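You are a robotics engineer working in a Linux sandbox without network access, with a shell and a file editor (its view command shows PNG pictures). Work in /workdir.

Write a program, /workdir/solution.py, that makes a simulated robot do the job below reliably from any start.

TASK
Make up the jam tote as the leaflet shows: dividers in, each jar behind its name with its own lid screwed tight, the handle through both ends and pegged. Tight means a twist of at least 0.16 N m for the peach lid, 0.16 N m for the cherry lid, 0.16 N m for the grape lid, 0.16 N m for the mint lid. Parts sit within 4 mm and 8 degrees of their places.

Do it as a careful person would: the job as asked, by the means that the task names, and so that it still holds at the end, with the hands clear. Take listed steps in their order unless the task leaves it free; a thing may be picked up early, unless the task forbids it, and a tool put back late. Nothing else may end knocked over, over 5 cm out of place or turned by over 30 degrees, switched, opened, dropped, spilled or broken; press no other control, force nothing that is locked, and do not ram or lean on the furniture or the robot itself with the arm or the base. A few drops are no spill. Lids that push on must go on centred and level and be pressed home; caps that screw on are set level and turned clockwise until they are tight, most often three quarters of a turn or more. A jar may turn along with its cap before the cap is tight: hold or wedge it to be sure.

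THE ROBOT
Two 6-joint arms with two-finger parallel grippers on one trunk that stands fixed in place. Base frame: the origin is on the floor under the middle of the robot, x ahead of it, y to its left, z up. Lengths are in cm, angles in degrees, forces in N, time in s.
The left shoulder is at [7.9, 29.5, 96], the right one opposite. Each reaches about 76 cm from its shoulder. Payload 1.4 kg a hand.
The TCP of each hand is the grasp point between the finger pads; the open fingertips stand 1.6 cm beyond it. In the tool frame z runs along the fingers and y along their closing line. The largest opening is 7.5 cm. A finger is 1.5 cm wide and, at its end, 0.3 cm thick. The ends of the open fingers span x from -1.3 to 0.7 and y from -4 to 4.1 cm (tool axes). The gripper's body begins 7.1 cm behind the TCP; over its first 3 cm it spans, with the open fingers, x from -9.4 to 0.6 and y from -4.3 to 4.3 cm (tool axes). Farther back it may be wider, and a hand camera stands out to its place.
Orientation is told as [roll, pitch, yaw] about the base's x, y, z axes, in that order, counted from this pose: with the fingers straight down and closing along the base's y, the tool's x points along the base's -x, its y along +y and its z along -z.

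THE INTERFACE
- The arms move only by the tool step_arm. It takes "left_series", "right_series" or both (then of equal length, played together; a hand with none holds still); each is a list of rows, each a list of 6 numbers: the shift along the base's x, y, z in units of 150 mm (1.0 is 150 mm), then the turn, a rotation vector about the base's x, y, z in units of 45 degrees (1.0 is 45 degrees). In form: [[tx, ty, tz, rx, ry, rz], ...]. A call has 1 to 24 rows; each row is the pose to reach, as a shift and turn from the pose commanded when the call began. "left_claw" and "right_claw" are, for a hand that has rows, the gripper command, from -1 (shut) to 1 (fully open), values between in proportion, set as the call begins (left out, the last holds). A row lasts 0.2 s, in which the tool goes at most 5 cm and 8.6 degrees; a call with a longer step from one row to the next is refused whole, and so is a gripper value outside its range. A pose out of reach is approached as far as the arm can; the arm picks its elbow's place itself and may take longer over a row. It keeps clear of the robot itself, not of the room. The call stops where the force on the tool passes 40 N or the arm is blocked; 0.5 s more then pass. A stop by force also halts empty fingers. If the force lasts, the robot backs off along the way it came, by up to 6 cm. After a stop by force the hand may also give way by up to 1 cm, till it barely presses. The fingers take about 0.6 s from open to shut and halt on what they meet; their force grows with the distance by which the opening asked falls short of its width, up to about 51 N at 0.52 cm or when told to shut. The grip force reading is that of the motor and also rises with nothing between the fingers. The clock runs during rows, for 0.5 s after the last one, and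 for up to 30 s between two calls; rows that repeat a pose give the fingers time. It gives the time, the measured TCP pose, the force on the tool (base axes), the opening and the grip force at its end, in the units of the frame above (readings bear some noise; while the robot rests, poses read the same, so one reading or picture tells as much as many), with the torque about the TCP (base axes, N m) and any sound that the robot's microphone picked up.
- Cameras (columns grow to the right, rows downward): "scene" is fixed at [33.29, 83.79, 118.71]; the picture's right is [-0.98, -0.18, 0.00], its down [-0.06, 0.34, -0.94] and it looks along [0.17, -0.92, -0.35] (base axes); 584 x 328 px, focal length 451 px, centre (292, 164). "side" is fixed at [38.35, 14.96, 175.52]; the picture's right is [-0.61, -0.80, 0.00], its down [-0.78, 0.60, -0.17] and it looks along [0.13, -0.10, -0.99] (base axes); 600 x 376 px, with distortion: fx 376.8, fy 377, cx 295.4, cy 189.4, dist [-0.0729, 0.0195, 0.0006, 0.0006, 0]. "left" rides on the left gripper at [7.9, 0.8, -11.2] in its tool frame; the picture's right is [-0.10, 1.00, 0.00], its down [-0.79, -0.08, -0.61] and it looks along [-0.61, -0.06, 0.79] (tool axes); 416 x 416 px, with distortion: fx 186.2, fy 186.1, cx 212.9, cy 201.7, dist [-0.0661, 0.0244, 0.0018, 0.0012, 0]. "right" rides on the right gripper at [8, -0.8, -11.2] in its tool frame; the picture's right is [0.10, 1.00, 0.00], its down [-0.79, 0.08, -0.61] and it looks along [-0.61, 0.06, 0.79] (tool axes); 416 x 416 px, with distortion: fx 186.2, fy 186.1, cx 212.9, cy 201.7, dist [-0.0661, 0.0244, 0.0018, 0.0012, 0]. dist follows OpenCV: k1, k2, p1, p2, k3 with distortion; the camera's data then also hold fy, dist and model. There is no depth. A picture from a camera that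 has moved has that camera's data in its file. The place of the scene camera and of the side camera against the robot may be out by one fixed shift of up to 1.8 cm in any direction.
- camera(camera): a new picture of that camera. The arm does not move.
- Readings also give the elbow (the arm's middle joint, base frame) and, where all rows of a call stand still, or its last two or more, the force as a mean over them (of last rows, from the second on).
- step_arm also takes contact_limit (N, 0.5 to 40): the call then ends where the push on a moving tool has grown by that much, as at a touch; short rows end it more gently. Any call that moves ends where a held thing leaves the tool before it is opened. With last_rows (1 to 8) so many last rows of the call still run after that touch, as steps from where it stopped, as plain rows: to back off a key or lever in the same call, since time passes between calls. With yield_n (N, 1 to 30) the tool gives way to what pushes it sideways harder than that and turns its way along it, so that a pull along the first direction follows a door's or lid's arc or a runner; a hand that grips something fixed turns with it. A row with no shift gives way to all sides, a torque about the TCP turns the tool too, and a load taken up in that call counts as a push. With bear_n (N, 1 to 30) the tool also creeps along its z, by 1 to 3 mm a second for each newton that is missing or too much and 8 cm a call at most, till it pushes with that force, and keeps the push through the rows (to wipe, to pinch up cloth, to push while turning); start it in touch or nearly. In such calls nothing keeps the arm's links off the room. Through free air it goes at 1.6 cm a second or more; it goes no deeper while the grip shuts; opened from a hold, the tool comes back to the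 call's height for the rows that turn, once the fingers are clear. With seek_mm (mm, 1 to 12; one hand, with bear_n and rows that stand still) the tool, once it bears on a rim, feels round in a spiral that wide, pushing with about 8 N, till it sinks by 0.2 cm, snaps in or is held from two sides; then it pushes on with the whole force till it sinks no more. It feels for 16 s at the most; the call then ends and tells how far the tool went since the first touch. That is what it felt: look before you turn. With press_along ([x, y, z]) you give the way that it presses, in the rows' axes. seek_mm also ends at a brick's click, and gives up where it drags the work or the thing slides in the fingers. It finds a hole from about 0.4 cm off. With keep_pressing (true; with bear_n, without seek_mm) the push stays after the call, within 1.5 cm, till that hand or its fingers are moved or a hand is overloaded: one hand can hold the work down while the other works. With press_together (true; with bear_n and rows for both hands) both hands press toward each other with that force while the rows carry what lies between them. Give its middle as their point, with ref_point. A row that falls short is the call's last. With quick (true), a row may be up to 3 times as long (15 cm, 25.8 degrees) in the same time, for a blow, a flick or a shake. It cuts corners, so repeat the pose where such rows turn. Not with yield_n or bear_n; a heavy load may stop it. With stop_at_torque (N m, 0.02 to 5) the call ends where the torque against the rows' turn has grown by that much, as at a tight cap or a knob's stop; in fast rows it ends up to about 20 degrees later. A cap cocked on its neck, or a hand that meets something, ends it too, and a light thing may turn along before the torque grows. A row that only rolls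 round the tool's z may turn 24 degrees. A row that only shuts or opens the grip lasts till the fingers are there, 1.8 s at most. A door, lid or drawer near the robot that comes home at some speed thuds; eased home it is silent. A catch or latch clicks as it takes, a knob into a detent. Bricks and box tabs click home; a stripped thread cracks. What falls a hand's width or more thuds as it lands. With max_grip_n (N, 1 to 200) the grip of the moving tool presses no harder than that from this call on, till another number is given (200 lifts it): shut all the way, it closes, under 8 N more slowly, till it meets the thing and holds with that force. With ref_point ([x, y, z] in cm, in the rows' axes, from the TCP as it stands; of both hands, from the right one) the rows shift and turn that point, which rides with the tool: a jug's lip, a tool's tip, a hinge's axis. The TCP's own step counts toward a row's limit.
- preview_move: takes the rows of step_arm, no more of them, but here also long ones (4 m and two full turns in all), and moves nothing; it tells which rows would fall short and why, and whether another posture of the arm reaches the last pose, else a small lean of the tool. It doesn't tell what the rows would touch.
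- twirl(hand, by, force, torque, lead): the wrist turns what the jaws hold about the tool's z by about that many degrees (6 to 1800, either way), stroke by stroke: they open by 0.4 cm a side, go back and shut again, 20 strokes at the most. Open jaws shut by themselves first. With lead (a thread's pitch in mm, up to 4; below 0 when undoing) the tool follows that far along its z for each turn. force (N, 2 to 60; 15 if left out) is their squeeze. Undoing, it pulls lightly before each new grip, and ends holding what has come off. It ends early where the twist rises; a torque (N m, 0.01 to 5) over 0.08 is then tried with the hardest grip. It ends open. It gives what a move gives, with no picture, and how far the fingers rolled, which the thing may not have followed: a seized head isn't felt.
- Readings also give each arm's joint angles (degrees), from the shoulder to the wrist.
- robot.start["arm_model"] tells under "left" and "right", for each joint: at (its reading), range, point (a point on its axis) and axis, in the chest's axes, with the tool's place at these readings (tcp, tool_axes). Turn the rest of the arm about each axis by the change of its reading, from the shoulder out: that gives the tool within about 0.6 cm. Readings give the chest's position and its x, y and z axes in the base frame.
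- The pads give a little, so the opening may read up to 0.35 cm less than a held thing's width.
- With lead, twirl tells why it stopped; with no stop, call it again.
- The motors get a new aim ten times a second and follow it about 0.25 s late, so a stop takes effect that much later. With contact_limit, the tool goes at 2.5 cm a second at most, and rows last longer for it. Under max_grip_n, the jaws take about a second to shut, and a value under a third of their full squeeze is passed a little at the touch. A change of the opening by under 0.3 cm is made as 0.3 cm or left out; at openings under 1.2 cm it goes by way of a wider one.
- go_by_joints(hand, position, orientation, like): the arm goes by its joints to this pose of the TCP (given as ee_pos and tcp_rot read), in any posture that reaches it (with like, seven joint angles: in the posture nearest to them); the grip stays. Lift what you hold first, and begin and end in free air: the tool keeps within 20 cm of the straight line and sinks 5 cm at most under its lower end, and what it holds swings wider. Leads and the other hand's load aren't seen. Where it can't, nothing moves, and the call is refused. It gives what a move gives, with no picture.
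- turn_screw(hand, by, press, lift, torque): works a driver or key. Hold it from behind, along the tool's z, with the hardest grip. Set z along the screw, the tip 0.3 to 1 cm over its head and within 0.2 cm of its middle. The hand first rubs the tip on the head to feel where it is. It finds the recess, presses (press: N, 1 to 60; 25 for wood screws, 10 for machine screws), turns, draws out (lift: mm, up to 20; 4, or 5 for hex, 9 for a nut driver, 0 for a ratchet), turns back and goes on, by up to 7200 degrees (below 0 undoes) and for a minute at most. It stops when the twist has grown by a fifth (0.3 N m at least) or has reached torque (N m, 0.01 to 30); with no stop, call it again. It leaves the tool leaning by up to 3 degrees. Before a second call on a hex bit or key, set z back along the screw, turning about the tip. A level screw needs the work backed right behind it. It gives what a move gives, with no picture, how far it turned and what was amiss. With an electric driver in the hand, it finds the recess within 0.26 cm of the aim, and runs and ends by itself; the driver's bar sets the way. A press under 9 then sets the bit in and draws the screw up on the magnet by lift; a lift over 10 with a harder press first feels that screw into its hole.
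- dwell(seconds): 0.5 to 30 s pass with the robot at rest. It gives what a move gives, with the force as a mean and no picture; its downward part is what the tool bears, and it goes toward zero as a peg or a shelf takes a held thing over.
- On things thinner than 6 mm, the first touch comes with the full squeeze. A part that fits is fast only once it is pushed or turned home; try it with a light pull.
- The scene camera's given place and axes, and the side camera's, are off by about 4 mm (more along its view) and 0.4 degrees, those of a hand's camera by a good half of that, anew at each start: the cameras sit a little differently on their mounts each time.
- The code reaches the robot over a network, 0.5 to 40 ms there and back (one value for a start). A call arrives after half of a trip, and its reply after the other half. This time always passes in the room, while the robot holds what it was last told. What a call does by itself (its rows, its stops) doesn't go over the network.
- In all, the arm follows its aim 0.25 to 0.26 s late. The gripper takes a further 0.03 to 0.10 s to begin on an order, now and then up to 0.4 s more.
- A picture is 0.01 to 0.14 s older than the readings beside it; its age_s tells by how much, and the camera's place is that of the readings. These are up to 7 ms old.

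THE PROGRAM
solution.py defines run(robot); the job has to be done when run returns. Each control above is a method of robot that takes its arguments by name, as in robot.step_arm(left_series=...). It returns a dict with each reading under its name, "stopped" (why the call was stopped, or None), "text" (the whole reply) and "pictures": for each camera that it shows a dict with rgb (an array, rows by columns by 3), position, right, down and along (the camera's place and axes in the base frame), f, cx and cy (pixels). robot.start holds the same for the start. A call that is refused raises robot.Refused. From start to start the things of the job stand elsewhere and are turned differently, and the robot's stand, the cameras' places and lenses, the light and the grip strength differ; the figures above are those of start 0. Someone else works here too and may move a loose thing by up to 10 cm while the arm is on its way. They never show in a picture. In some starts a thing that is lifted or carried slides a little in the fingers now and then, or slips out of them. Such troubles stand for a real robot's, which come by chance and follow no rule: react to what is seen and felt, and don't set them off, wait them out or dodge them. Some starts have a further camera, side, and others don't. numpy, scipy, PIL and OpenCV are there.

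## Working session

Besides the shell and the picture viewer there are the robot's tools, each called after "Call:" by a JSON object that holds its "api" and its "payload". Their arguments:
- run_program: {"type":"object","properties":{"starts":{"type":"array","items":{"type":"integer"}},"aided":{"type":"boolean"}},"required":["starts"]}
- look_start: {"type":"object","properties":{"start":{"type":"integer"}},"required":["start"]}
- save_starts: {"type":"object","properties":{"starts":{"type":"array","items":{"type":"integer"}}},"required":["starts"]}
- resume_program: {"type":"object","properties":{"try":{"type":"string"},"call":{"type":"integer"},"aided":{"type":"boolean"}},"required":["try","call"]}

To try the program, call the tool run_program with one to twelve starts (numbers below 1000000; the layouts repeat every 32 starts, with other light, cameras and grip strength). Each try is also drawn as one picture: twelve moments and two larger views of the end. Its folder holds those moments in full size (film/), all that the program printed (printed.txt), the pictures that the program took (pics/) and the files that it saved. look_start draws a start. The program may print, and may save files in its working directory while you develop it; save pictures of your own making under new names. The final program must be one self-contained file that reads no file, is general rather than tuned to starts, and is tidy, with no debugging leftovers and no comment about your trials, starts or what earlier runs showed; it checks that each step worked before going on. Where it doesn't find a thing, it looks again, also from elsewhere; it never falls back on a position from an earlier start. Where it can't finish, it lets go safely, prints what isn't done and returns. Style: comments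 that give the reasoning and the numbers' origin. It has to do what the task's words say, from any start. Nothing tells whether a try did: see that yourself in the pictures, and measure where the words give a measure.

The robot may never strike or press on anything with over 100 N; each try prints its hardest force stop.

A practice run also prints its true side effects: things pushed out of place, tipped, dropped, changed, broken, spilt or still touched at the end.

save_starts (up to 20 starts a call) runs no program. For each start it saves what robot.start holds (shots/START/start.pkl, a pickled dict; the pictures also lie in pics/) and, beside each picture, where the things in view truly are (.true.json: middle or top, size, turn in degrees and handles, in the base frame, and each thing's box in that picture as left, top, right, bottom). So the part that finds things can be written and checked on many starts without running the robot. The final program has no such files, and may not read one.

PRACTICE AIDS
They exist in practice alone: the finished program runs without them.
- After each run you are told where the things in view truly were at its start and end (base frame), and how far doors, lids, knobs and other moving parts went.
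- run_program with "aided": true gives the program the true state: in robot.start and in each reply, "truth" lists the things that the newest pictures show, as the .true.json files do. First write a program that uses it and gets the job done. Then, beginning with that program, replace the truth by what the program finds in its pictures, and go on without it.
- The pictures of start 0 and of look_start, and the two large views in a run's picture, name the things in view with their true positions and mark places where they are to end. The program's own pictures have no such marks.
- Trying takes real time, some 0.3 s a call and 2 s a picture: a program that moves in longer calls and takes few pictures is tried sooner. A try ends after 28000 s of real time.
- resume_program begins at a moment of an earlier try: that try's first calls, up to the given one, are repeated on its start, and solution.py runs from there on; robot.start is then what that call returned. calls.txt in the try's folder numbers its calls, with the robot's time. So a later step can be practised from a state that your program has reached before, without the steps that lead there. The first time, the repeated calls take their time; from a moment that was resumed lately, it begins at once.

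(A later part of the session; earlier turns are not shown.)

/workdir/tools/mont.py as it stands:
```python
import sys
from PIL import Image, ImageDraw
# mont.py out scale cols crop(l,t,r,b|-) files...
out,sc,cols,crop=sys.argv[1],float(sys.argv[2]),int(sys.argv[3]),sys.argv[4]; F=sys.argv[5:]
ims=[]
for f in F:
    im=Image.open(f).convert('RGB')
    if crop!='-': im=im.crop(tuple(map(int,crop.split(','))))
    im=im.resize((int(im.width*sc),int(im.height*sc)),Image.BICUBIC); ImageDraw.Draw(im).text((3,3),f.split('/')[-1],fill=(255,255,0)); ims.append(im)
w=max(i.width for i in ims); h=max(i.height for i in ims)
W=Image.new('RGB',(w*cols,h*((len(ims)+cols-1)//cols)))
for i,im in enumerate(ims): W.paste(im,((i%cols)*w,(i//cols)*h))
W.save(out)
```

```bash
cd /workdir; cat src/70_world.py; cat src/30_things.py
```

```text
# ---------------------------------------------------------------- what lies where

BOARD_HEIGHT = 74.8  # of its top above the floor; the match with the pictures settles the rest
GRID = 0.3  # cm per cell of the maps in which things are searched for


class Thing:
    """A loose part. It rides on its parent: the tote, a jar, the bar, a hand, or nothing."""

    def __init__(self, name, shape, colour, yaws, weight, solid=None):
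        self.name, self.shape, self.colour, self.yaws, self.solid = name, shape, colour, yaws, solid or shape
        self.weight = weight  # N, as the arms' sag shows it
        self.parent = self.local = self.rest = None  # rest: how it lay before it was taken
        self.support = 0.0, 0
        self.last = None  # where it was when it got lost
        self.astray = False  # it did not show where it should
        self.missed = False  # a search for it was in vain
        self.handled = False  # only then may it be in the tote, or have fallen over
        self.shunned = []  # (arm, tool axes) of grips that have failed on it
        self.turned = self.tightened = 0.0  # of a lid: the degrees made down its thread, and beyond
        self.tight = False

    @property
    def T(self):
        return self.parent.T @ self.local if self.parent else self.local

    def put(self, T, parent=None, cm=(0.3, 0.3, 0.02), degrees=(0.2, 0.2, 3)):
        """Sets its pose, and how unsure that is along and about its own axes, the third taken upright."""
        self.parent, self.local = parent, inv(parent.T) @ T if parent else T
        spread = both(align(EZ, T[2, :3])) * np.r_[cm, np.multiply(degrees, DEG)]
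        spread[5] *= 1 if len(self.yaws) > 1 else 0.01  # a round thing's turn does not show
        self.cov = self.play = spread @ spread.T + 1e-12 * np.eye(6)
        self.astray = self.missed = False

    def lose(self):
        self.last, self.parent, self.local = self.T, None, None

    def disturb(self, share=1.0):
        self.cov = self.cov + share ** 2 * self.play

    def rides_on(self, what):
        return self.parent is what or isinstance(self.parent, Thing) and self.parent.rides_on(what)

    def seen_from(self, host):
        """Its pose in the frame of something that it rides on, or is."""
        return np.eye(4) if self is host else self.parent.seen_from(host) @ self.local

    def doubt(self, wide):
        return Free(self.T[:3, 3], both(self.T) @ np.linalg.cholesky(self.cov + wide ** 2 * self.play))


def resting(thing, R):
    """The pose of a thing with axes R that rests on the board, its middle over the origin."""
    x, y, _ = R @ thing.solid.middle
    return pose((-x, -y, -(np.vstack(thing.solid.corners) @ R[2]).min()), R)


def colour_map(views, colours, z, xs, ys, scene=()):
    """A map of how much the plane at height z looks like any of some colours, averaged over the views.
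    Cells that no view shows, being out of frame or behind the scene, read as undecided, and so do
    those whose colour is that of the known thing beyond them."""
    points = np.stack(np.broadcast_arrays(xs[None], ys[:, None], z), -1).reshape(-1, 3)
    total, weight = np.full(len(points), 0.03), np.full(len(points), 0.15)
    for picture, camera, hands in views:
        local = apply(inv(camera), points)
        pixels = picture.project(local)
        seen = picture.inside(pixels)
        tint = chroma(picture.colours(pixels.reshape(len(ys), -1, 2))).reshape(-1, 2)[seen]
        far, material = cast(list(scene) + hands, camera, unit(local[seen]))[:2]
        like = np.max([likeness(tint, CHROMA[MATERIAL[colour]]) for colour in colours], 0)
        counts = (far > np.linalg.norm(local[seen], axis=1) - 0.2) * (1 - like * (material != UNKNOWN) * likeness(tint, CHROMA[material]))
        total[seen] += counts * like * counts
        weight[seen] += counts
    return (total / weight).reshape(len(ys), -1).astype(np.float32)


def best_places(image, xs, ys, shape, attitude, yaws, count):
    """The (merit, pose) at which a shape's outline, seen from above, is best filled in a colour map."""
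    step, found = xs[1] - xs[0], []
    n = int((shape.radius * 2 + 1.5) / step)
    for yaw in yaws:
        T = flat(0, 0, yaw) @ attitude
        corners = apply(T, np.vstack(shape.corners))[:, :2]
        outline = cv2.convexHull(np.rint(8 * (corners / step + n)).astype(np.int32))
        inner = cv2.fillConvexPoly(np.zeros((2 * n + 1,) * 2, np.float32), outline, 1, shift=3)
        ring = cv2.dilate(inner, np.ones((9, 9))) - cv2.dilate(inner, np.ones((3, 3)))
        merit = cv2.filter2D(image, -1, inner / inner.sum() - 0.9 * ring / ring.sum(), borderType=cv2.BORDER_REPLICATE)
        peaks = np.argwhere(merit == cv2.dilate(merit, np.ones((7, 7))))
        for i, j in peaks[np.argsort(-merit[tuple(peaks.T)])[:count]]:
            found.append((float(merit[i, j]), shifted(T, (xs[j], ys[i], 0))))
    best = []
    for merit, T in sorted(found, key=lambda f: -f[0]):
        if all(norm(apply(T, shape.middle) - apply(U, shape.middle)) > 1.5 for _, U in best):
            best.append((merit, T))
    return best[:count]


def find_board(pictures):
    """The board's pose in the base frame, to a centimetre or two, from its blue."""
    views = [(p, p.told, []) for p in pictures]
    xs, ys = np.arange(25, 100, 0.8), np.arange(-60, 60, 0.8)
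    image = colour_map(views, ["board"], BOARD_HEIGHT, xs, ys)
    return best_places(image, xs, ys, BOARD, pose((0, 0, BOARD_HEIGHT)), np.arange(-30, 31, 2), 1)[0][1]


def hand_shapes(gap):
    return [(FINGERS[k], pose((0, k * gap / 2, 0))) for k in (-1, 1)] + [(PALM, np.eye(4))]


class World:
    def __init__(self, robot):
        self.robot = robot
        self.arms = self.left, self.right = Arm(robot, "left"), Arm(robot, "right")
        self.left.other, self.right.other = self.right, self.left
        self.tote = Thing("tote", TOTE, "wood", np.arange(-60, 61, 6), 2.0)
        self.bar = Thing("handle", BAR, "walnut", np.arange(-90, 90, 3), 0.35)
        self.dividers = [Thing("divider", DIVIDER, "walnut", np.arange(-90, 90, 15), 0.07) for _ in SLOT_Y]
        self.pegs = [Thing("peg", PEG, "peg", [0], 0.02) for _ in range(2)]
        self.jars = {f: Thing(f + " jar", JARS[f], f + " jam", [0], 1.05, GLASS) for f in FLAVOURS}
        self.lids = {f: Thing(f + " lid", LIDS[f], f, [0], 0.13) for f in FLAVOURS}
        self.things = [self.tote, self.bar, *self.jars.values(), *self.lids.values(), *self.dividers, *self.pegs]
        self.views = []  # recent pictures, with their cameras' true poses and the hands in them

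    @property
    def known(self):
        return [t for t in self.things if t.local is not None]

    def with_riders(self, thing):
        return [t for t in self.things if t is thing or t.rides_on(thing)]

    def shapes(self, skip=()):
        return [(BOARD, np.eye(4))] + [(t.shape, t.T) for t in self.known if t not in skip]

    def hands(self):
        return [(shape, arm.T @ T) for arm in self.arms for shape, T in hand_shapes(arm.gap)]

    def compare(self, arms, pictures, known, focus, wide, scatter=0):
        """Matches pictures with the model, the loose things in `focus` being `wide` times less sure.
        With `scatter`, the match starts from a random guess of the hands' poses."""
        doubts = {arm: arm.doubt() for arm in self.arms}
        for arm in arms:
            doubts[arm].z = scatter * RNG.normal(size=6)
        doubts.update({t: t.doubt(wide * (t in focus and not isinstance(t.parent, Thing))) for t in known})
        chain = lambda owner: (chain(getattr(owner, "parent", None)) + [doubts[owner]]) if owner else []
        capped = [lid.parent for lid in self.lids.values()]  # a lid shows far better than its jar
        things = [Placed(t.shape, t.T, chain(t), t, t not in capped) for t in known]
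        hands = [Placed(shape, a.T @ T, chain(a), measure=False) for a in self.arms for shape, T in hand_shapes(a.gap)]
        match = Match([(Placed(picture, arm.T @ arm.mount, chain(arm)), [Placed(BOARD, np.eye(4)), *things, *hands])
                       for arm, picture in zip(arms, pictures)])
        for arm in arms:
            match.search([doubts[arm]], 2.5 if wide > 3 else 1.0)
        for thing in focus:
            match.search([doubts[thing]])
        return match.refine(), doubts, sorted(things, key=lambda placed: len(placed.chain))

    def best_match(self, arms, pictures, known, focus):
        """Compares ever more widely till all fits. None if the pictures do not fit at all."""
        if not known:  # at first the readings may be so far off that a single match goes astray
            trials = [self.compare(arms, pictures, [], [], 0, scatter) for scatter in np.linspace(0, 1.8, 24)]
            best = max(trials, key=lambda trial: trial[0].support()[0])
            return best if best[0].support()[0] > 0.52 and best[0].support()[1] > 80 else None
        best, best_merit, focus = None, -np.inf, [t for t in focus if t in known]
        for wide in (0, 2, 5):
            trial = self.compare(arms, pictures, known, focus, wide)
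            fits = [trial[0].support(view=k) for k in range(len(arms))]
            shares = [share for share, count in fits + [trial[0].support(t) for t in focus] if count >= 12]
            if all(share > 0.4 and count > 40 for share, count in fits):
                if sum(shares) > best_merit + 0.1:  # a wider search has to fit clearly better
                    best, best_merit = trial, sum(shares)
                if min(shares) > 0.47:
                    break
        return best

    def look(self, *arms, focus=()):
        """Takes a picture with each arm's camera and brings hands and things into line with it.
        Things in `focus` are searched for nearby. False if nothing fits."""
        pictures, tote = [arm.picture() for arm in arms], self.tote
        for thing in self.known:
            thing.disturb(0.15)
        best = self.best_match(arms, pictures, self.known, focus)
        share, count = best[0].support(tote) if best else (0, np.inf)
        if tote.local is not None and share < 0.3 and count > 60:  # a tote that has moved would spoil the fit
            moved = self.with_riders(tote)
            best = self.best_match(arms, pictures, [t for t in self.known if t not in moved], focus)
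            for thing in moved if best else ():
                thing.support, tote.astray = (0.0, 0), True
        if best is None:
            return False
        self.match, doubts, things = best
        for arm in self.arms:
            arm.learn(doubts[arm])
        for placed in things:
            thing, T = placed.name, placed.T
            thing.local = inv(thing.parent.T) @ T if thing.parent else T
            thing.cov = both(T).T @ doubts[thing].cov @ both(T)
            thing.support = self.match.support(thing)
            if thing.support[1] >= 25:
                thing.astray = thing.support[0] < 0.2
        self.views = self.views[-5:] + [(picture, arm.T @ arm.mount, self.hands()) for arm, picture in zip(arms, pictures)]
        return True

    def align_camera(self, arm, pictures):
        """Corrects a camera's place on its hand from where the open fingers show."""
        free = Free(arm.mount[:3, 3], np.diag([0.2] * 3 + [0.2 * DEG] * 3))
        hand = [Placed(shape, T, measure=shape is not PALM) for shape, T in hand_shapes(arm.gap)]
        match = Match([(Placed(picture, arm.mount, [free]), hand) for picture in pictures])
        match.search()
        if match.refine().support()[0] > 0.3:
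            arm.mount = free.motion() @ arm.mount

    # -- finding things

    def attitudes(self, thing):
        """The ways in which a thing may rest on the board."""
        falls = thing in self.pegs or thing.handled and thing in [*self.dividers, *self.jars.values()]
        return [resting(thing, R) for R in [np.eye(3), turn(EX, 90)][:1 + falls]]

    def seats(self, thing):
        """The places that are made for a thing, on the board and in the tote, as (host, position)."""
        tote, flavour = self.tote, thing.name.split()[0]
        if thing in self.pegs:
            seats = [(None, (-10.5, y, 0.2)) for y in (-3.8, -8.2)] + [(self.bar, (0, y, PEG_Z)) for y in pm(PEG_Y)]
        elif thing in self.dividers:
            seats = [(None, (STAND_X, y, 0)) for y in STAND_Y] + [(tote, (0, y, FLOOR_Z)) for y in SLOT_Y]
        elif thing is self.bar:
            seats = [(None, (11.5, -4, 1.8)), (tote, (0, 0, HOLE_Z - 0.1))]
        elif thing in self.jars.values():
            seats = [(tote, (0, CELL_Y[flavour], FLOOR_Z))]
        else:
            seats = [] if thing is tote else [(self.jars[flavour], (0, 0, z)) for z in (LID_REST, LID_SEAT)]
        return [(host, p) for host, p in seats if host is None or thing.handled and host.local is not None]

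    def fit(self, thing, T, views, cm, degrees):
        """Matches a thing near a pose. Gives the share of its edges found, their number, and the pose."""
        upright = T[2, 2] > 0.7
        lean = 5 if thing in self.pegs and upright else 0.3
        yaw = 0.01 if upright and len(thing.yaws) == 1 else degrees
        free = Free(apply(T, thing.shape.middle), np.diag([cm, cm, 0.03, lean * DEG, lean * DEG, yaw * DEG]))
        group = self.with_riders(thing)
        placed = [Placed(t.shape, T @ t.seen_from(thing), [free], t, t is thing or t.shape in LIDS.values()) for t in group]
        rest = self.shapes(group)
        match = Match([(Placed(picture, camera), placed + [Placed(*s, measure=False) for s in rest + hands])
                       for picture, camera, hands in views])
        match.search()
        return (*match.refine().support(), free.motion() @ T)

    def find(self, thing, views):
        """Searches the views for a thing and takes the best place if its edges are there."""
        xs, ys = np.arange(-24, 22, GRID), np.arange(-36, 36, GRID)
        others = self.with_riders(thing)
        guesses = [(host.T @ pose(p) if host else pose(p), 0.3, 3, host) for host, p in self.seats(thing)]
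        for attitude in self.attitudes(thing):
            z = min(apply(attitude, thing.shape.middle + EZ * (thing in self.pegs))[2], 2.6)
            image = colour_map(views, {t.colour for t in others}, z, xs, ys, self.shapes(others))
            yaws = thing.yaws if attitude[2, 2] > 0.7 or len(thing.yaws) > 1 else np.arange(0, 360, 20)
            guesses += [(T, 0.6, (yaws[-1] - yaws[0]) / len(yaws), None)
                        for merit, T in best_places(image, xs, ys, thing.shape, attitude, yaws, 4) if merit > 0.12]
        best, best_merit = None, 0.43  # true places score 0.55 to 0.85, false ones up to 0.35
        inside = np.array([c.mean(0) for c in thing.solid.corners])
        for T, cm, degrees, host in guesses:
            if (np.abs(T[:2, 3]) > BOARD.high[0, :2]).any():
                T = shifted(T, BOARD.low[0, 2] * EZ)  # on the table beside the board
            share, count, T = self.fit(thing, T, views, cm, degrees)
            points = apply(T, inside)
            taken = any((t.solid.distance(apply(inv(t.T), points), np.ones(len(points))) < 0.1).any()
                        for t in self.known if t not in others and t is not host)
            merit = share * count / (count + 8)
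            if merit > best_merit and not taken:
                best, best_merit = (T, host), merit
            if best_merit > 0.65:
                break
        if best is not None:
            thing.put(*best)
            for y in STAND_Y if thing in self.dividers else ():  # a stand keeps a divider straight
                seat = pose((thing.T[0, 3], y, 0))
                if abs(seat[0, 3] - STAND_X) < 2 and np.abs(thing.T - seat).max() < 0.3:
                    thing.put(seat, None, (0.3, 0.05, 0.02), (0.2, 0.2, 0.5))
        return best is not None


# ---------------------------------------------------------------- the kit
# Sizes were measured in close-up pictures. Each part's origin is the middle of its underside
# (the bar's is its centre); the tote's long side is its y, and its names face -x.

FLAVOURS = ("peach", "cherry", "grape", "mint")  # along the name plates, from +y to -y
CELL_Y = dict(zip(FLAVOURS, (7.95, 2.65, -2.65, -7.95)))
SLOT_Y = (5.3, -5.3)
FLOOR_Z, WALL_Z, POST_Z = 0.6, 3.8, 12.6
POST_IN, POST_OUT = 10.4, 11.2
HOLE_Z = 10.7  # middle of the posts' holes, which are 0.1 wider than the bar on each side
BAR_HALF = np.array([0.7, 13.7, 0.6])
PEG_Y = 11.95  # the bar's peg holes
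JAR_R, JAR_H, LID_R, LID_H = 2.2, 5.2, 2.3, 1.2
HEAD_R, SHAFT_R, SHAFT_H, PEG_H = 0.65, 0.25, 1.8, 3.3
LID_REST, LID_SEAT = 4.6, 4.3  # a lid's underside above the jar's foot: set on, and screwed home
PEG_Z = BAR_HALF[2] - SHAFT_H  # a peg's tip below the bar's axis, when its head rests on the bar
DIVIDER_HALF, DIVIDER_T, DIVIDER_H = 2.8, 0.4, 3.2
STAND_X, STAND_Y, STAND_H = -10.5, (7.5, 2.5), 0.97  # the dividers' stands on the board


def tote_shape():
    s = Shape().box(pm(2.45), pm(POST_IN), (0, FLOOR_Z), "wood")
    s.box(pm(2.45), pm(0.2), (FLOOR_Z, WALL_Z), "wood")
    for k in (-1, 1):
        end = (k * POST_IN, k * POST_OUT)
        s.plate([(-3.25, 0), (3.25, 0), (3.25, WALL_Z), (1.8, 5), (-1.8, 5), (-3.25, WALL_Z)], end, "wood")
        for z in ((5, HOLE_Z - 0.7), (HOLE_Z + 0.7, POST_Z)):
            s.box(pm(1.8), end, z, "wood")
        for x in ((-1.8, -0.8), (0.8, 1.8)):
            s.box(x, end, (HOLE_Z - 0.7, HOLE_Z + 0.7), "wood")
        s.box((k * 2.88, k * 3.25), pm(POST_IN), (0, WALL_Z), "wood")
        for y in ((-POST_IN, -5.6), pm(5.0), (5.6, POST_IN)):  # the slots lie between these
            s.box((k * 2.45, k * 2.88), y, (FLOOR_Z, WALL_Z), "wood")
    for flavour, y in zip(FLAVOURS, (7.8, 2.6, -2.6, -7.8)):
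        s.box((-3.26, -3.25), (y - 2.35, y + 2.35), (0.87, 3.06), flavour)
    return s.done()


def board_shape():
    """The board, origin on its top, with the peg block, the divider stands and the bar's rests."""
    s = Shape().box(pm(16.93), pm(26.43), (-0.8, 0), "board")
    s.box((-11.7, -9.3), (-9.6, -2.4), (0, 2.0), "wood")
    for y, k in itertools.product(STAND_Y, (-1, 1)):
        s.box((STAND_X - 2, STAND_X + 2), (y + k * 0.42, y + k * 0.8), (0, STAND_H), "board")
    for y in (-12.5, 4.5):
        s.box((9.8, 13.2), (y - 0.5, y + 0.5), (0, 1.2), "board")
    return s.done()


def bar_shape():
    ring = lambda w, y, h: [(-w, y, -h), (w, y, -h), (w, y, h), (-w, y, h)]
    w, tip, h = BAR_HALF
    s = Shape().loft(ring(w, 0.55 - tip, h), ring(w, tip - 0.55, h), "walnut")
    for k in (-1, 1):
        s.loft(ring(w, k * (tip - 0.55), h), ring(w - 0.2, k * tip, h - 0.2), "walnut")
        for z in (-h, h):
            s.lathe([(0.34, z - 0.003), (0.34, z + 0.003)], "unknown", False, (0, k * PEG_Y))
            s.circle(0.34, z, (0, k * PEG_Y))
    return s.done()


def jar_shape(flavour):
    """What shows of a jar: the glass is too faint, so the jam inside and the label's borders."""
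    s = Shape().lathe([(1.86, 0.4), (1.99, 0.8), (1.99, 3.35), (1.65, 4.42)], flavour + " jam")
    s.lathe([(JAR_R, 1.45), (JAR_R, 2.75)], "unknown", False)
    s.circle(JAR_R, 1.45)
    s.circle(JAR_R, 2.75)
    return s.done()


TOTE, BOARD, BAR = tote_shape(), board_shape(), bar_shape()
DIVIDER = Shape().box(pm(DIVIDER_HALF), pm(DIVIDER_T / 2), (0, DIVIDER_H), "walnut").done()
PEG = Shape().lathe([(SHAFT_R, 0), (SHAFT_R, SHAFT_H)], "peg").lathe([(0.645, SHAFT_H), (0.645, 3.23)], "peg").done()
JARS = {f: jar_shape(f) for f in FLAVOURS}
GLASS = Shape().lathe([(JAR_R, 0), (JAR_R, 3.65), (1.95, 4.2), (1.95, JAR_H)], "unknown").done()
LIDS = {f: Shape().lathe([(2.26, 0), (2.26, LID_H)], f).done() for f in FLAVOURS}

# ---------------------------------------------------------------- the gripper
# A finger's sections, measured with the other hand's camera: tool z, back edge x, and the inner
# and outer face's y beyond the pad. Its front edge, toward the camera, is straight.

FINGER_FRONT = 0.63
FINGER_SECTIONS = np.array([(1.45, -0.48, 0.0, 0.31), (0.2, -1.62, 0.0, 0.53), (-1.2, -2.87, 0.08, 0.76),
                            (-2.8, -4.29, 0.17, 1.41), (-4.3, -6.01, 0.26, 2.03), (-5.5, -8.67, 0.33, 2.51)])
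WIDEST = 7.5


def finger_shape(k):
    s = Shape()
    rings = [[(back, k * inner, z), (FINGER_FRONT, k * inner, z), (FINGER_FRONT, k * outer, z), (back, k * outer, z)]
             for z, back, inner, outer in FINGER_SECTIONS]
    for a, b in zip(rings, rings[1:]):
        s.loft(a, b, "grey")
    return s.done()


def finger_balls():
    """Balls (x, y, z, radius) that fill the finger on the +y side; points mark its edges."""
    balls = []
    for z in (1.55, 1.2, 0.8, 0.4, 0.0, -0.5, -1.1, -1.8, -2.6, -3.5, -4.5, -5.5, -6.4):
        back, inner, outer = (np.interp(-z, -FINGER_SECTIONS[:, 0], c) for c in FINGER_SECTIONS.T[1:])
        r = (outer - inner) / 2 * (z < 1.5)
        n = int((FINGER_FRONT - back - 2 * r) / (0.3 + r)) + 2
        balls += [(x, (inner + outer) / 2, z, r) for x in np.linspace(back + r, FINGER_FRONT - r, n)]
        balls += [(x, outer, z, 0) for x in (back, FINGER_FRONT)]
    return np.array(balls)


FINGERS = {k: finger_shape(k) for k in (-1, 1)}
PALM = Shape().box((-9.4, 0.8), pm(6.5), (-9, -5.52), "grey").box((-7.4, -1.4), pm(3), (-20, -9), "grey").done()
FINGER_BALLS = finger_balls()
# The body (as the robot's description gives it), its motor, and the camera on its stalk.
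BODY_BALLS = np.array([(x, y, -8.4, 1.9) for x in np.linspace(-8, -0.8, 4) for y in np.linspace(-3.1, 3.1, 4)]
                      + [(-4.4, 0, z, 3.3) for z in (-11, -14, -17)]
                      + [(x, 0, -11 - 0.2 * x, 1.0) for x in (0, 2, 4, 6)] + [(9.6, 0, -12.7, 2.4)])


def hand_balls(gap):
    finger = FINGER_BALLS + (0, gap / 2, 0, 0)
    return np.vstack([finger, finger * (1, -1, 1, 1), BODY_BALLS])
```

```bash
cd /workdir; cat tools/hook.py; cat tools/st.py; ls runs | tail -15; grep -n "peg" runs/044_start142/dev.txt | tail -40
```

```text
# ---- dev hooks (never part of the final program)
import pickle, time, traceback, builtins
np.set_printoptions(suppress=True, linewidth=200, precision=2)
_log = open('dev.txt', 'w'); _N = [0, 0]; _W = [None]
def dev(*a): builtins.print('[%d]' % _N[0], *a, file=_log, flush=True)
def print(*a, **k):
    dev('PRINT', *a); builtins.print(*a, **k)
    if str(a[0]).startswith('Trouble'): save_state('trouble', True); truth(_W[0], '')
_TW = np.array([1, 1, 1, 57.3, 57.3, 57.3])
class _Robot:
    def __init__(s, r): s.r = r; s.start = r.start; s.Refused = r.Refused; s.truth = None
    def __getattr__(s, n):
        def call(**k):
            o = getattr(s.r, n)(**k); _N[0] += 1
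            if o.get('stopped'): dev('STOPPED', o['stopped'])
            extra = [l for l in o['text'].split('\n') if n != 'camera' and ('reach' in l or not l.startswith(('left', 'right', 'clock', 'chest', 'truth', 'stop')))]
            if extra: dev('TEXT', extra)
            if n == 'camera' and o.get('truth'): s.truth = o['truth']
            return o
        return call
def _draw(m, k, scale=2):
    pic = m.views[k][0].what; im = cv2.resize(pic.rgb.astype(np.uint8), None, fx=scale, fy=scale, interpolation=cv2.INTER_CUBIC)
    n = np.cumsum([0] + [len(e.owner) for e in m.edges])
    for p, h in zip(m.edges[k].pixels, m.hit[n[k]:n[k + 1]]):
        cv2.circle(im, tuple(np.round(((p + .5) * scale - .5) * 4).astype(int)), 2, (0, 255, 0) if h > .4 else (255, 0, 255), -1, cv2.LINE_AA, 2)
    return im[:300 * scale]
_look = World.look
def _look2(self, *arms, focus=(), **k):
    T0 = [a.T for a in arms]; F0 = [t.T for t in focus]; t0 = time.process_time()
    ok = _look(self, *arms, focus=focus, **k); m = self.match; m.linearise()
    if not ok: dev('look FAILED'); return ok
    cv2.imwrite('look%04d.jpg' % _N[0], np.hstack([_draw(m, i) for i in range(len(arms))])[..., ::-1], [1, 88])
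    dev('look', ok, '%.1fs' % (time.process_time() - t0), *['%s %.2f/%d %s' % (a.side[0], *m.support(view=i), twist(T, a.T)[:3]) for i, (a, T) in enumerate(zip(arms, T0))],
        *['| %s %.2f/%d %s' % (t.name, *t.support, twist(T, t.T) * _TW) for t, T in zip(focus, F0)])
    return ok
World.look = _look2
def _wrap(name, after=None):
    f = globals()[name]
    def g(*a, **k):
        n0 = _N[0]; t0 = time.process_time()
        try: r = f(*a, **k)
        except Trouble as e: dev(name, 'TROUBLE', e); raise
        dev(name, 'calls', _N[0] - n0, '%.1fs' % (time.process_time() - t0), after(r, *a, **k) if after else '')
        return r
    globals()[name] = g
def _ct(T): return 'at %s course %.0f tilt %.0f' % (T[:3, 3], heading(np.cross(T[:3, 1], EZ)), angle(T[:3, 2], -EZ))
_wrap('settle', lambda r, w, arm, goal, point, *a, **k: (r, twist(arm.T @ pose(point), goal @ pose(point)) * _TW))
_wrap('travel', lambda r, w, arm, T, **k: '%s %s q %s err %s' % (arm.side, _ct(T), arm.q.round(), twist(arm.T, T)[:3]))
_wrap('pick', lambda r, w, arm, thing, *a, **k: '%s %s gap %.2f' % (arm.side, thing.name, arm.gap))
for _n in ('set_in', 'survey', 'recover', 'put_down'): _wrap(_n)
_wrap('press_home', lambda r, arm, T, *a, **k: (r, twist(T, arm.held.T) * _TW))
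_init = World.__init__
def _init2(self, robot): _init(self, robot); _W[0] = self
World.__init__ = _init2
def save_state(tag, views=False):
    import copy
    w = _W[0]; r = w.robot; keep = (w.views, getattr(w, 'match', None)); w.views, w.match, w.robot = [], None, None
    for p, c, h in keep[0][-4:] * views: p = copy.copy(p); p.rgb = p.rgb.astype(np.uint8); w.views.append((p, c, h))
    for a in w.arms: a.robot = None; a.lens.rgb = None; a.reply = {'stopped': getattr(a, 'reply', {}).get('stopped'), 'text': ''}
    import copyreg, io
    shapes = {id(v): k for k, v in _shapes().items()}
    class P(pickle.Pickler):
        def persistent_id(s, o):
            if isinstance(o, Shape): return shapes[id(o)]
            if isinstance(o, type) and o.__name__ in _CLS and o is globals()[o.__name__]: return 'cls:' + o.__name__
    with open('state_%04d_%s.pkl' % (_N[0], tag), 'wb') as f: P(f).dump(w)
    w.views, w.match = keep; w.robot = r
    for a in w.arms: a.robot = r
    dev('STATE', tag)
_CLS = ('World', 'Arm', 'Thing', 'Filter', 'Kinematics', 'Picture')
def _shapes(): return dict(TOTE=TOTE, BAR=BAR, PALM=PALM, F1=FINGERS[1], F2=FINGERS[-1], DIVIDER=DIVIDER, PEG=PEG, GLASS=GLASS, **{'J' + k: v for k, v in JARS.items()}, **{'L' + k: v for k, v in LIDS.items()})
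def load_state(data, robot):
    import io
    class U(pickle.Unpickler):
        def persistent_load(s, k): return globals()[k[4:]] if k.startswith('cls:') else _shapes()[k]
    w = U(io.BytesIO(data)).load(); w.robot = robot; _W[0] = w
    for a in w.arms: a.robot = robot; a.__dict__.setdefault('shut', False); a.pinch = a.pinch[0] if isinstance(getattr(a, 'pinch', 0), tuple) else getattr(a, 'pinch', 0)
    for p, _, _ in w.views: p.rgb = p.rgb.astype(np.float32)
    for t in w.things:
        for k, v in dict(last=None, astray=False, handled=False, rest=None, weight=0.3, tightened=0.0, missed=False, shunned=[]).items(): t.__dict__.setdefault(k, v)
        if hasattr(t, 'play') and t.play.ndim == 1: t.play = np.diag(t.play ** 2)
    for a in w.arms:
        if not hasattr(a.kin, 'stops'): a.kin.stops = np.array([a.kin.low, a.kin.high]); a.kin.stops[0, 2] = 10
    return w
_run = run
def truth(w, key):
    dev('TRUTH', *['%s %s yaw %s tilt %s;' % (t['name'], t.get('centre'), t.get('yaw'), t.get('tilt')) for t in w.robot.truth or [] if key in t['name'] or t['name'] == 'wooden tote'])
def run(robot):
    try:
        if 'STATE' in globals():
            import base64, zlib
            _N[0] = STATE[0]; r = _Robot(robot); w = load_state(zlib.decompress(base64.b64decode(STATE[1])), r); work(w); finish(w)
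        else: _run(_Robot(robot))
    except Exception: dev(traceback.format_exc()); builtins.print(traceback.format_exc()[-400:])
    try: save_state('end')
    except Exception: dev(traceback.format_exc())
def rel(world, f):
    t = {t['name']: t for t in world.robot.truth or []}
    j, l = t.get(f + ' jam jar'), t.get(f + ' lid')
    if j and l: return 'REL %s %s %s %s %s %s' % (wrap(l['yaw'] - j['yaw']), j['yaw'], j['centre'], l['centre'][2], l['tilt'], [(x['centre'], x['yaw']) for n, x in t.items() if 'tote' in n and 'leaf' not in n])
_log2 = open('moves.txt', 'w'); _follow = Arm.follow
def _follow2(self, path, push=None, joints=None, **k):
    q0 = self.q.copy(); T0 = self.T; r = _follow(self, path, push=push, joints=joints, **k); goal = np.array(path)[-1]
    builtins.print('[%d]' % _N[0], self.side[0], 'q', self.q.round(1), 'asked', goal - q0, 'first', np.array(path)[0] - q0, 'miss', self.q - goal, 'j', ''.join(map(str, joints * 1)) if joints is not None else '-', 'xyz miss', twist(self.pose(goal), self.T)[:3], 'F', self.force, file=_log2, flush=True)
    return r
Arm.follow = _follow2
exec(open('/workdir/tools/dev.py').read())
import types
os.chdir('/workdir/tmp'); sys.path.insert(0,'/workdir')
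h=open('/workdir/tools/hook.py').read(); exec(h[h.index('_CLS = '):h.index('_run = run')].replace('_W[0] = w','pass')); os.chdir('/workdir')
def state(path):
    return load_state(open(glob.glob(path)[0],'rb').read(),None)
def load_pic(png):
    d=json.load(open(png[:-3]+'json')); d['rgb']=cv2.imread(png)[...,::-1]; return Picture(d)
def relook(w,png,**k):
    arm=getattr(w,png.split('_')[-1][:-4]); p=load_pic(png)
    arm.q=arm.kin.solve(p.told@inv(arm.mount))[0]; arm.errors.fade('local',0); arm.errors.P+=np.diag((0.1*arm.errors.sigma)**2); arm.picture=lambda:p
    return w.look(arm,**k)
def pics_upto(d,n,count):
    """the last pictures taken up to call n of the hook's counter"""
    cams=[int(l.split()[0]) for l in open(d+'/calls.txt') if l.split()[-1]=='camera']
    pics=[p for p in sorted(glob.glob(d+'/pics/*.png'),key=lambda p:int(os.path.basename(p).split('_')[0])) if not os.path.basename(p).startswith('000')]
    assert len(cams)==len(pics),(len(cams),len(pics))
    return [p for c,p in zip(cams,pics) if c<=n][-count:]
043_start6
043_start7
043_start8
044_start128
044_start132
044_start133
044_start136
044_start138
044_start139
044_start141
044_start142
044_start143
044_start145
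044_start146
044_start157
443:[819] look True 0.2s l 0.80/773 [ 0.01 -0.04  0.08] | peg 0.49/34 [ 0.02  0.07 -0.   -0.   -0.   -0.21]
444:[822] look True 0.6s l 0.75/741 [-0.02 -0.03 -0.04] | peg 0.37/46 [-0.  0. -0.  0. -0.  0.]
446:[826] pick calls 12 1.3s left peg gap 1.15
448:[829] look True 0.1s l 0.80/230 [-0.02 -0.   -0.05] | tote 0.84/110 [ 0.01  0.    0.    0.02 -0.   -0.16] | handle 0.88/82 [ 0.01 -0.01  0.01  0.09 -0.01 -0.14] | peg 0.51/38 [-0.08  0.08  0.   -0.01 -0.4   0.03]
450:[834] look True 0.4s l 0.74/631 [-0.   -0.04 -0.  ] r 0.84/529 [-0.02  0.02  0.04] | tote 0.82/312 [-0.03 -0.    0.    0.11 -0.06  0.04] | handle 0.77/344 [-0.06 -0.06  0.03  0.15 -0.5   0.08] | peg 0.50/45 [-0.05 -0.03 -0.02 -0.29  0.04 -0.06]
455:[840] look True 0.4s l 0.82/718 [-0.02 -0.01  0.  ] r 0.86/521 [ 0.02 -0.03  0.  ] | tote 0.84/340 [ 0.01  0.02  0.    0.04 -0.02  0.09] | handle 0.92/349 [ 0.   -0.   -0.01  0.04 -0.41  0.12] | peg 0.61/27 [-0.03 -0.04  0.04  0.08  0.83 -0.11]
457:[844] look True 0.9s l 0.86/311 [-0.02 -0.04 -0.02] r 0.86/511 [-0.01  0.    0.01] | tote 0.81/243 [ 0.01  0.   -0.01 -0.01 -0.02 -0.06] | peg 0.30/21 [-0.01  0.01 -0.09 -0.08  0.74 -0.03]
458:[845] look True 0.3s l 0.86/304 [-0.   -0.01  0.01] | peg 0.25/17 [ 0.    0.01 -0.    0.05  0.02  0.02]
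459:[845] verify peg [-0.   0.   0.1] 0.08623340452336219 (0.2453487221604129, 17)
460:[845] PRINT Trouble (peg the handle's left end): the peg does not show in its place
462:[845] TRUTH divider [55.8, 6.6, 77.0] yaw -90.0 tilt 0; divider [55.9, -4.0, 77.0] yaw -90.0 tilt 0; peach jam jar [55.6, 9.0, 78.0] yaw 1.0 tilt 0; cherry jam jar [56.1, 3.9, 78.0] yaw -165.0 tilt 0; grape jam jar [55.6, -1.2, 78.0] yaw 56.0 tilt 0; mint jam jar [56.1, -6.8, 78.0] yaw 171.0 tilt 0; handle bar [55.9, 1.3, 85.4] yaw -90.0 tilt 0; handle peg [55.7, 13.5, 87.6] yaw -69.0 tilt 180; handle peg [45.5, -7.2, 76.6] yaw -90.0 tilt 0; peach lid [55.6, 9.0, 80.3] yaw -118.0 tilt 0; cherry lid [56.1, 3.9, 80.3] yaw -52.0 tilt 0; grape lid [55.6, -1.2, 80.3] yaw -160.0 tilt 0; mint lid [56.1, -6.8, 80.3] yaw 24.0 tilt 0; wooden tote [55.9, 1.3, 81.1] yaw -90.0 tilt 0; prep board [56.0, 1.0, 75.4] yaw -90.0 tilt 0; jam tote leaflet [84.5, 3.8, 87.3] yaw -90.0 tilt 0;
483:[866] look True 0.2s r 0.82/767 [-0.05 -0.01 -0.02] | peg 0.77/28 [-0.02 -0.01  0.   -0.   -0.02 -0.  ]
484:[869] look True 0.2s r 0.86/587 [-0.01 -0.    0.01] | peg 0.83/28 [-0.   -0.02  0.    0.02 -0.   -0.  ]
486:[874] pick calls 10 1.4s right peg gap 1.15
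488:[876] look True 0.3s r 0.83/637 [-0.    0.01  0.02] | tote 0.80/154 [ 0.03  0.04  0.   -0.02  0.   -0.19] | handle 0.86/85 [ 0.03  0.05  0.   -0.02  0.06 -0.17] | peg 0.54/33 [ 0.04  0.02  0.05 -0.03 -0.15  0.02]
490:[881] look True 0.6s r 0.78/683 [ 0.01 -0.09 -0.02] l 0.78/1209 [-0.04 -0.02  0.04] | tote 0.78/708 [ 0.02 -0.    0.   -0.02  0.02  0.01] | handle 0.93/174 [ 0.02 -0.02  0.   -0.02  0.24 -0.02] | peg 0.65/53 [ 0.02 -0.05 -0.03 -0.43 -0.23 -0.12]
492:[889] look True 0.6s r 0.77/733 [-0.   -0.03 -0.02] l 0.78/1201 [0.02 0.04 0.01] | tote 0.77/750 [-0.   -0.01  0.   -0.    0.03  0.06] | handle 0.92/179 [ 0.   -0.02  0.   -0.    0.17  0.01] | peg 0.75/52 [ 0.02 -0.02 -0.03  0.23 -0.51 -0.11]
497:[895] look True 0.6s r 0.78/659 [-0.   -0.02  0.04] l 0.78/1180 [ 0.01 -0.   -0.  ] | tote 0.78/700 [-0.01  0.    0.   -0.    0.01 -0.04] | handle 0.94/153 [ 0.01  0.01  0.   -0.    0.23 -0.03] | peg 0.63/34 [0.   0.   0.04 0.31 0.37 0.04]
499:[899] look True 0.6s r 0.82/642 [-0.   -0.02 -0.01] l 0.77/1187 [-0.01  0.01  0.  ] | tote 0.79/692 [ 0.   -0.01  0.   -0.01 -0.04 -0.  ] | peg 0.75/46 [-0.   -0.26 -0.2   1.18  0.24  0.01]
500:[899] verify peg [ 0.01 -0.02  0.  ] 1.2201792261094089 (0.7497757000001378, 46)
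501:[899] STATE peg-the-handles-right-end
```

```bash
cd /workdir; sed -n 432,482p runs/044_start142/dev.txt | cut -c1-260 | grep -v TRUTH; grep -o "handle peg[^;]*;" runs/044_start142/dev.txt | head -20; ls runs/044_start142 | tail -22
```

```text
[804] look True 0.4s r 0.79/419 [ 0.01 -0.03  0.01] l 0.90/447 [-0.01 -0.01 -0.01] | tote 0.83/244 [-0.01  0.01 -0.   -0.   -0.02 -0.01] | handle 0.95/150 [ 0.05 -0.01 -0.01 -0.08 -0.02 -0.1 ]
[804] bar -1.0 near 0.04 far 0.06 y 3.65 [ 0.04 -0.   -0.01 -0.04  0.04 -0.04] 1.73 [-2.7 -1.4 -0.3] [ 0.12  0.04  0.13 -0.26  0.27 -0.03]
[807] look True 0.4s r 0.78/429 [ 0.   -0.01  0.01] l 0.91/434 [-0.   -0.01 -0.01] | tote 0.83/240 [-0.   -0.   -0.    0.01 -0.01  0.01] | handle 0.96/146 [ 0.02 -0.01 -0.02 -0.13 -0.17 -0.09]
[807] bar -1.0 near 0.04 far 0.12 y 2.44 [ 0.05 -0.   -0.04 -0.24 -0.15 -0.12] 1.73 [-3.1 -0.7  0.1] [ 0.12  0.04  0.13 -0.26  0.27 -0.03]
[810] look True 0.4s r 0.79/509 [ 0.   -0.01  0.02] l 0.92/469 [-0.   -0.01  0.  ] | tote 0.84/280 [ 0.01 -0.01 -0.01  0.03 -0.05 -0.01] | handle 0.96/176 [ 0.03  0.09 -0.01  0.07 -0.11 -0.04]
[810] bar -1.0 near 0.03 far 0.13 y -0.03 [ 0.08 -0.   -0.03 -0.1  -0.05 -0.26] 1.73 [-2.3 -1.4  0.2] [ 0.12  0.04  0.13 -0.26  0.27 -0.03]
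[814] look True 0.3s r 0.80/492 [-0.03 -0.01 -0.01] l 0.90/466 [-0.   -0.01  0.01] | tote 0.81/268 [-0.    0.01 -0.01 -0.   -0.01 -0.1 ] | handle 0.91/207 [ 0.03 -0.04 -0.02  0.03  0.67 -0.2 ]
[814] verify handle [ 0.04 -0.02 -0.11] 0.6748744077453322 (0.911407082199331, 207)
[814] STATE put-the-handle-through-both-ends
[816] travel calls 1 0.0s right at [-22.2 -32.   26.2] course 10 tilt 15 q [ -2. -91.  84.  84.  -3. -12.] err [-0.05 -0.02  0.05]
[818] travel calls 2 0.2s left at [-7.63 -0.69  5.53] course -137 tilt 11 q [-41. -38.  58.  59.  -3.  94.] err [ 0.02 -0.1   0.14]
[819] look True 0.2s l 0.80/773 [ 0.01 -0.04  0.08] | peg 0.49/34 [ 0.02  0.07 -0.   -0.   -0.   -0.21]
[822] look True 0.6s l 0.75/741 [-0.02 -0.03 -0.04] | peg 0.37/46 [-0.  0. -0.  0. -0.  0.]
[824] settle calls 2 0.0s (True, array([-0.02,  0.11, -0.02,  0.1 ,  0.15, -0.01]))
[826] pick calls 12 1.3s left peg gap 1.15
[828] travel calls 2 0.5s left at [-1.3  12.38 18.3 ] course 15 tilt 83 q [-32. -63. 110. -37. -45. -14.] err [-0.04 -0.05  0.07]
[829] look True 0.1s l 0.80/230 [-0.02 -0.   -0.05] | tote 0.84/110 [ 0.01  0.    0.    0.02 -0.   -0.16] | handle 0.88/82 [ 0.01 -0.01  0.01  0.09 -0.01 -0.14] | peg 0.51/38 [-0.08  0.08  0.   -0.01 -0.4   0.03]
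[830] travel calls 1 0.0s right at [ 3.57 -4.96 18.94] course 52 tilt 50 q [ 20. -43.  45.  45. -26. -19.] err [0.05 0.03 0.08]
[834] look True 0.4s l 0.74/631 [-0.   -0.04 -0.  ] r 0.84/529 [-0.02  0.02  0.04] | tote 0.82/312 [-0.03 -0.    0.    0.11 -0.06  0.04] | handle 0.77/344 [-0.06 -0.06  0.03  0.15 -0.5   0.08] | peg 0.50/45 [-0.05 -0.03 -0.02 -0.29  0.04 -0.06]
[836] settle calls 2 0.0s (True, array([ 0.03, -0.02, -0.08,  1.1 , -0.39,  0.18]))
[837] dipped [-0.04  0.08  0.04 -0.33  1.72 -0.08] 0.75
[837] set_in calls 7 0.5s 
[838] press_home calls 1 0.0s (np.True_, array([-0.03,  0.04,  0.02, -0.1 ,  0.17, -0.  ]))
[840] look True 0.4s l 0.82/718 [-0.02 -0.01  0.  ] r 0.86/521 [ 0.02 -0.03  0.  ] | tote 0.84/340 [ 0.01  0.02  0.    0.04 -0.02  0.09] | handle 0.92/349 [ 0.   -0.   -0.01  0.04 -0.41  0.12] | peg 0.61/27 [-0.03 -0.04  0.04  0.08  0.83 -0.11]
[840] sits [-0.15  0.07  0.06]
[844] look True 0.9s l 0.86/311 [-0.02 -0.04 -0.02] r 0.86/511 [-0.01  0.    0.01] | tote 0.81/243 [ 0.01  0.   -0.01 -0.01 -0.02 -0.06] | peg 0.30/21 [-0.01  0.01 -0.09 -0.08  0.74 -0.03]
[845] look True 0.3s l 0.86/304 [-0.   -0.01  0.01] | peg 0.25/17 [ 0.    0.01 -0.    0.05  0.02  0.02]
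[845] verify peg [-0.   0.   0.1] 0.08623340452336219 (0.2453487221604129, 17)
[845] PRINT Trouble (peg the handle's left end): the peg does not show in its place
[845] STATE trouble
[846] travel calls 1 0.1s right at [-5.14 -2.47 10.14] course 68 tilt 48 q [ 26. -52.  80.  21. -27. -33.] err [-0.1  -0.1  -0.04]
[847] look True 0.3s r 0.78/1326 [-0.   -0.01 -0.  ] | tote 0.81/687 [-0.03  0.02  0.01  0.   -0.07  0.16]
[847] recover calls 2 0.7s 
[848] travel calls 1 0.1s right at [-22.2 -32.   26.2] course 10 tilt 15 q [ -2. -91.  84.  83.  -3. -11.] err [0.03 0.05 0.12]
[849] travel calls 1 0.2s left at [-5.98 11.52  7.79] course -19 tilt 51 q [-27. -62. 108.  -6. -14.   3.] err [-0.07 -0.04 -0.11]
[850] look True 0.2s l 0.78/1136 [-0.    0.03  0.  ]
[851] travel calls 1 0.0s left at [-22.2  32.   26.2] course -10 tilt 15 q [  6. -93.  85.  82.   4.  15.] err [ 0.01  0.02 -0.12]
[852] travel calls 1 0.0s right at [-14.27  -4.23   7.06] course 82 tilt 15 q [ 39. -49.  72.  54.  -4. -42.] err [ 0.02 -0.    0.03]
[853] look True 0.2s r 0.83/1056 [-0.01 -0.    0.01]
[854] travel calls 1 0.0s right at [-22.2 -32.   26.2] course 10 tilt 15 q [ -2. -91.  84.  84.  -3. -11.] err [0.12 0.06 0.  ]
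[855] travel calls 1 0.0s left at [-8.58 12.8   7.68] course -34 tilt 23 q [-21. -57.  84.  39.   5.  11.] err [-0.03  0.13 -0.04]
[856] look True 0.1s l 0.82/632 [-0.   -0.03  0.01]
[857] travel calls 1 0.0s right at [-12.6  -13.74   5.21] course 83 tilt 19 q [ 36. -44.  72.  61.  19. -45.] err [0.1  0.01 0.08]
[858] look True 0.2s r 0.90/597 [0.   0.02 0.02]
[859] travel calls 1 0.0s left at [-22.2  32.   26.2] course -10 tilt 15 q [  6. -93.  85.  82.   4.  15.] err [ 0.06 -0.07  0.06]
[861] travel calls 2 0.5s right at [  8.13 -21.11   4.28] course 13 tilt 49 q [  5. -36.  68.  11. -13.   5.] err [0.04 0.17 0.07]
[862] look True 0.1s r 0.77/212 [-0.01  0.04 -0.02]
[863] travel calls 1 0.0s left at [ 5.96 21.3   9.46] course 11 tilt 39 q [-10. -44.  62.  33. -12. -18.] err [ 0.04 -0.05  0.11]
[864] look True 0.1s l 0.84/297 [0.04 0.02 0.1 ]
[865] travel calls 1 0.7s right at [-10.61  -8.78   7.27] course 80 tilt 45 q [ 19. -55.  89.  33. -38. -51.] err [0.19 0.19 0.23]
handle peg [55.7, 13.5, 87.6] yaw -69.0 tilt 180;
handle peg [45.5, -7.2, 76.6] yaw -90.0 tilt 0;
moves.txt
pics
printed.txt
solution.py
state_0036_put-the-left-divider-in.pkl
state_0063_put-the-right-divider-in.pkl
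state_0092_put-the-peach-jar-behind-its-name.pkl
state_0121_put-the-mint-jar-behind-its-name.pkl
state_0146_put-the-grape-jar-behind-its-name.pkl
state_0172_put-the-cherry-jar-behind-its-name.pkl
state_0196_set-the-peach-lid-on.pkl
state_0362_screw-the-peach-lid-tight.pkl
state_0396_set-the-mint-lid-on.pkl
state_0539_screw-the-mint-lid-tight.pkl
state_0568_set-the-grape-lid-on.pkl
state_0643_screw-the-grape-lid-tight.pkl
state_0670_set-the-cherry-lid-on.pkl
state_0759_screw-the-cherry-lid-tight.pkl
state_0814_put-the-handle-through-both-ends.pkl
state_0845_trouble.pkl
state_0899_peg-the-handles-right-end.pkl
state_0901_end.pkl
```

```bash
cd /workdir; d=runs/044_start142; ls $d/look08[12]*.jpg; python3 tools/mont.py tmp/m.jpg 0.6 2 - $d/look0819.jpg $d/look0822.jpg $d/look0829.jpg $d/look0845.jpg; grep -n "peg" $d/printed.txt | head
```

```text
runs/044_start142/look0810.jpg
runs/044_start142/look0814.jpg
runs/044_start142/look0819.jpg
runs/044_start142/look0822.jpg
runs/044_start142/look0829.jpg
1:Trouble (peg the handle's left end): the peg does not show in its place
```

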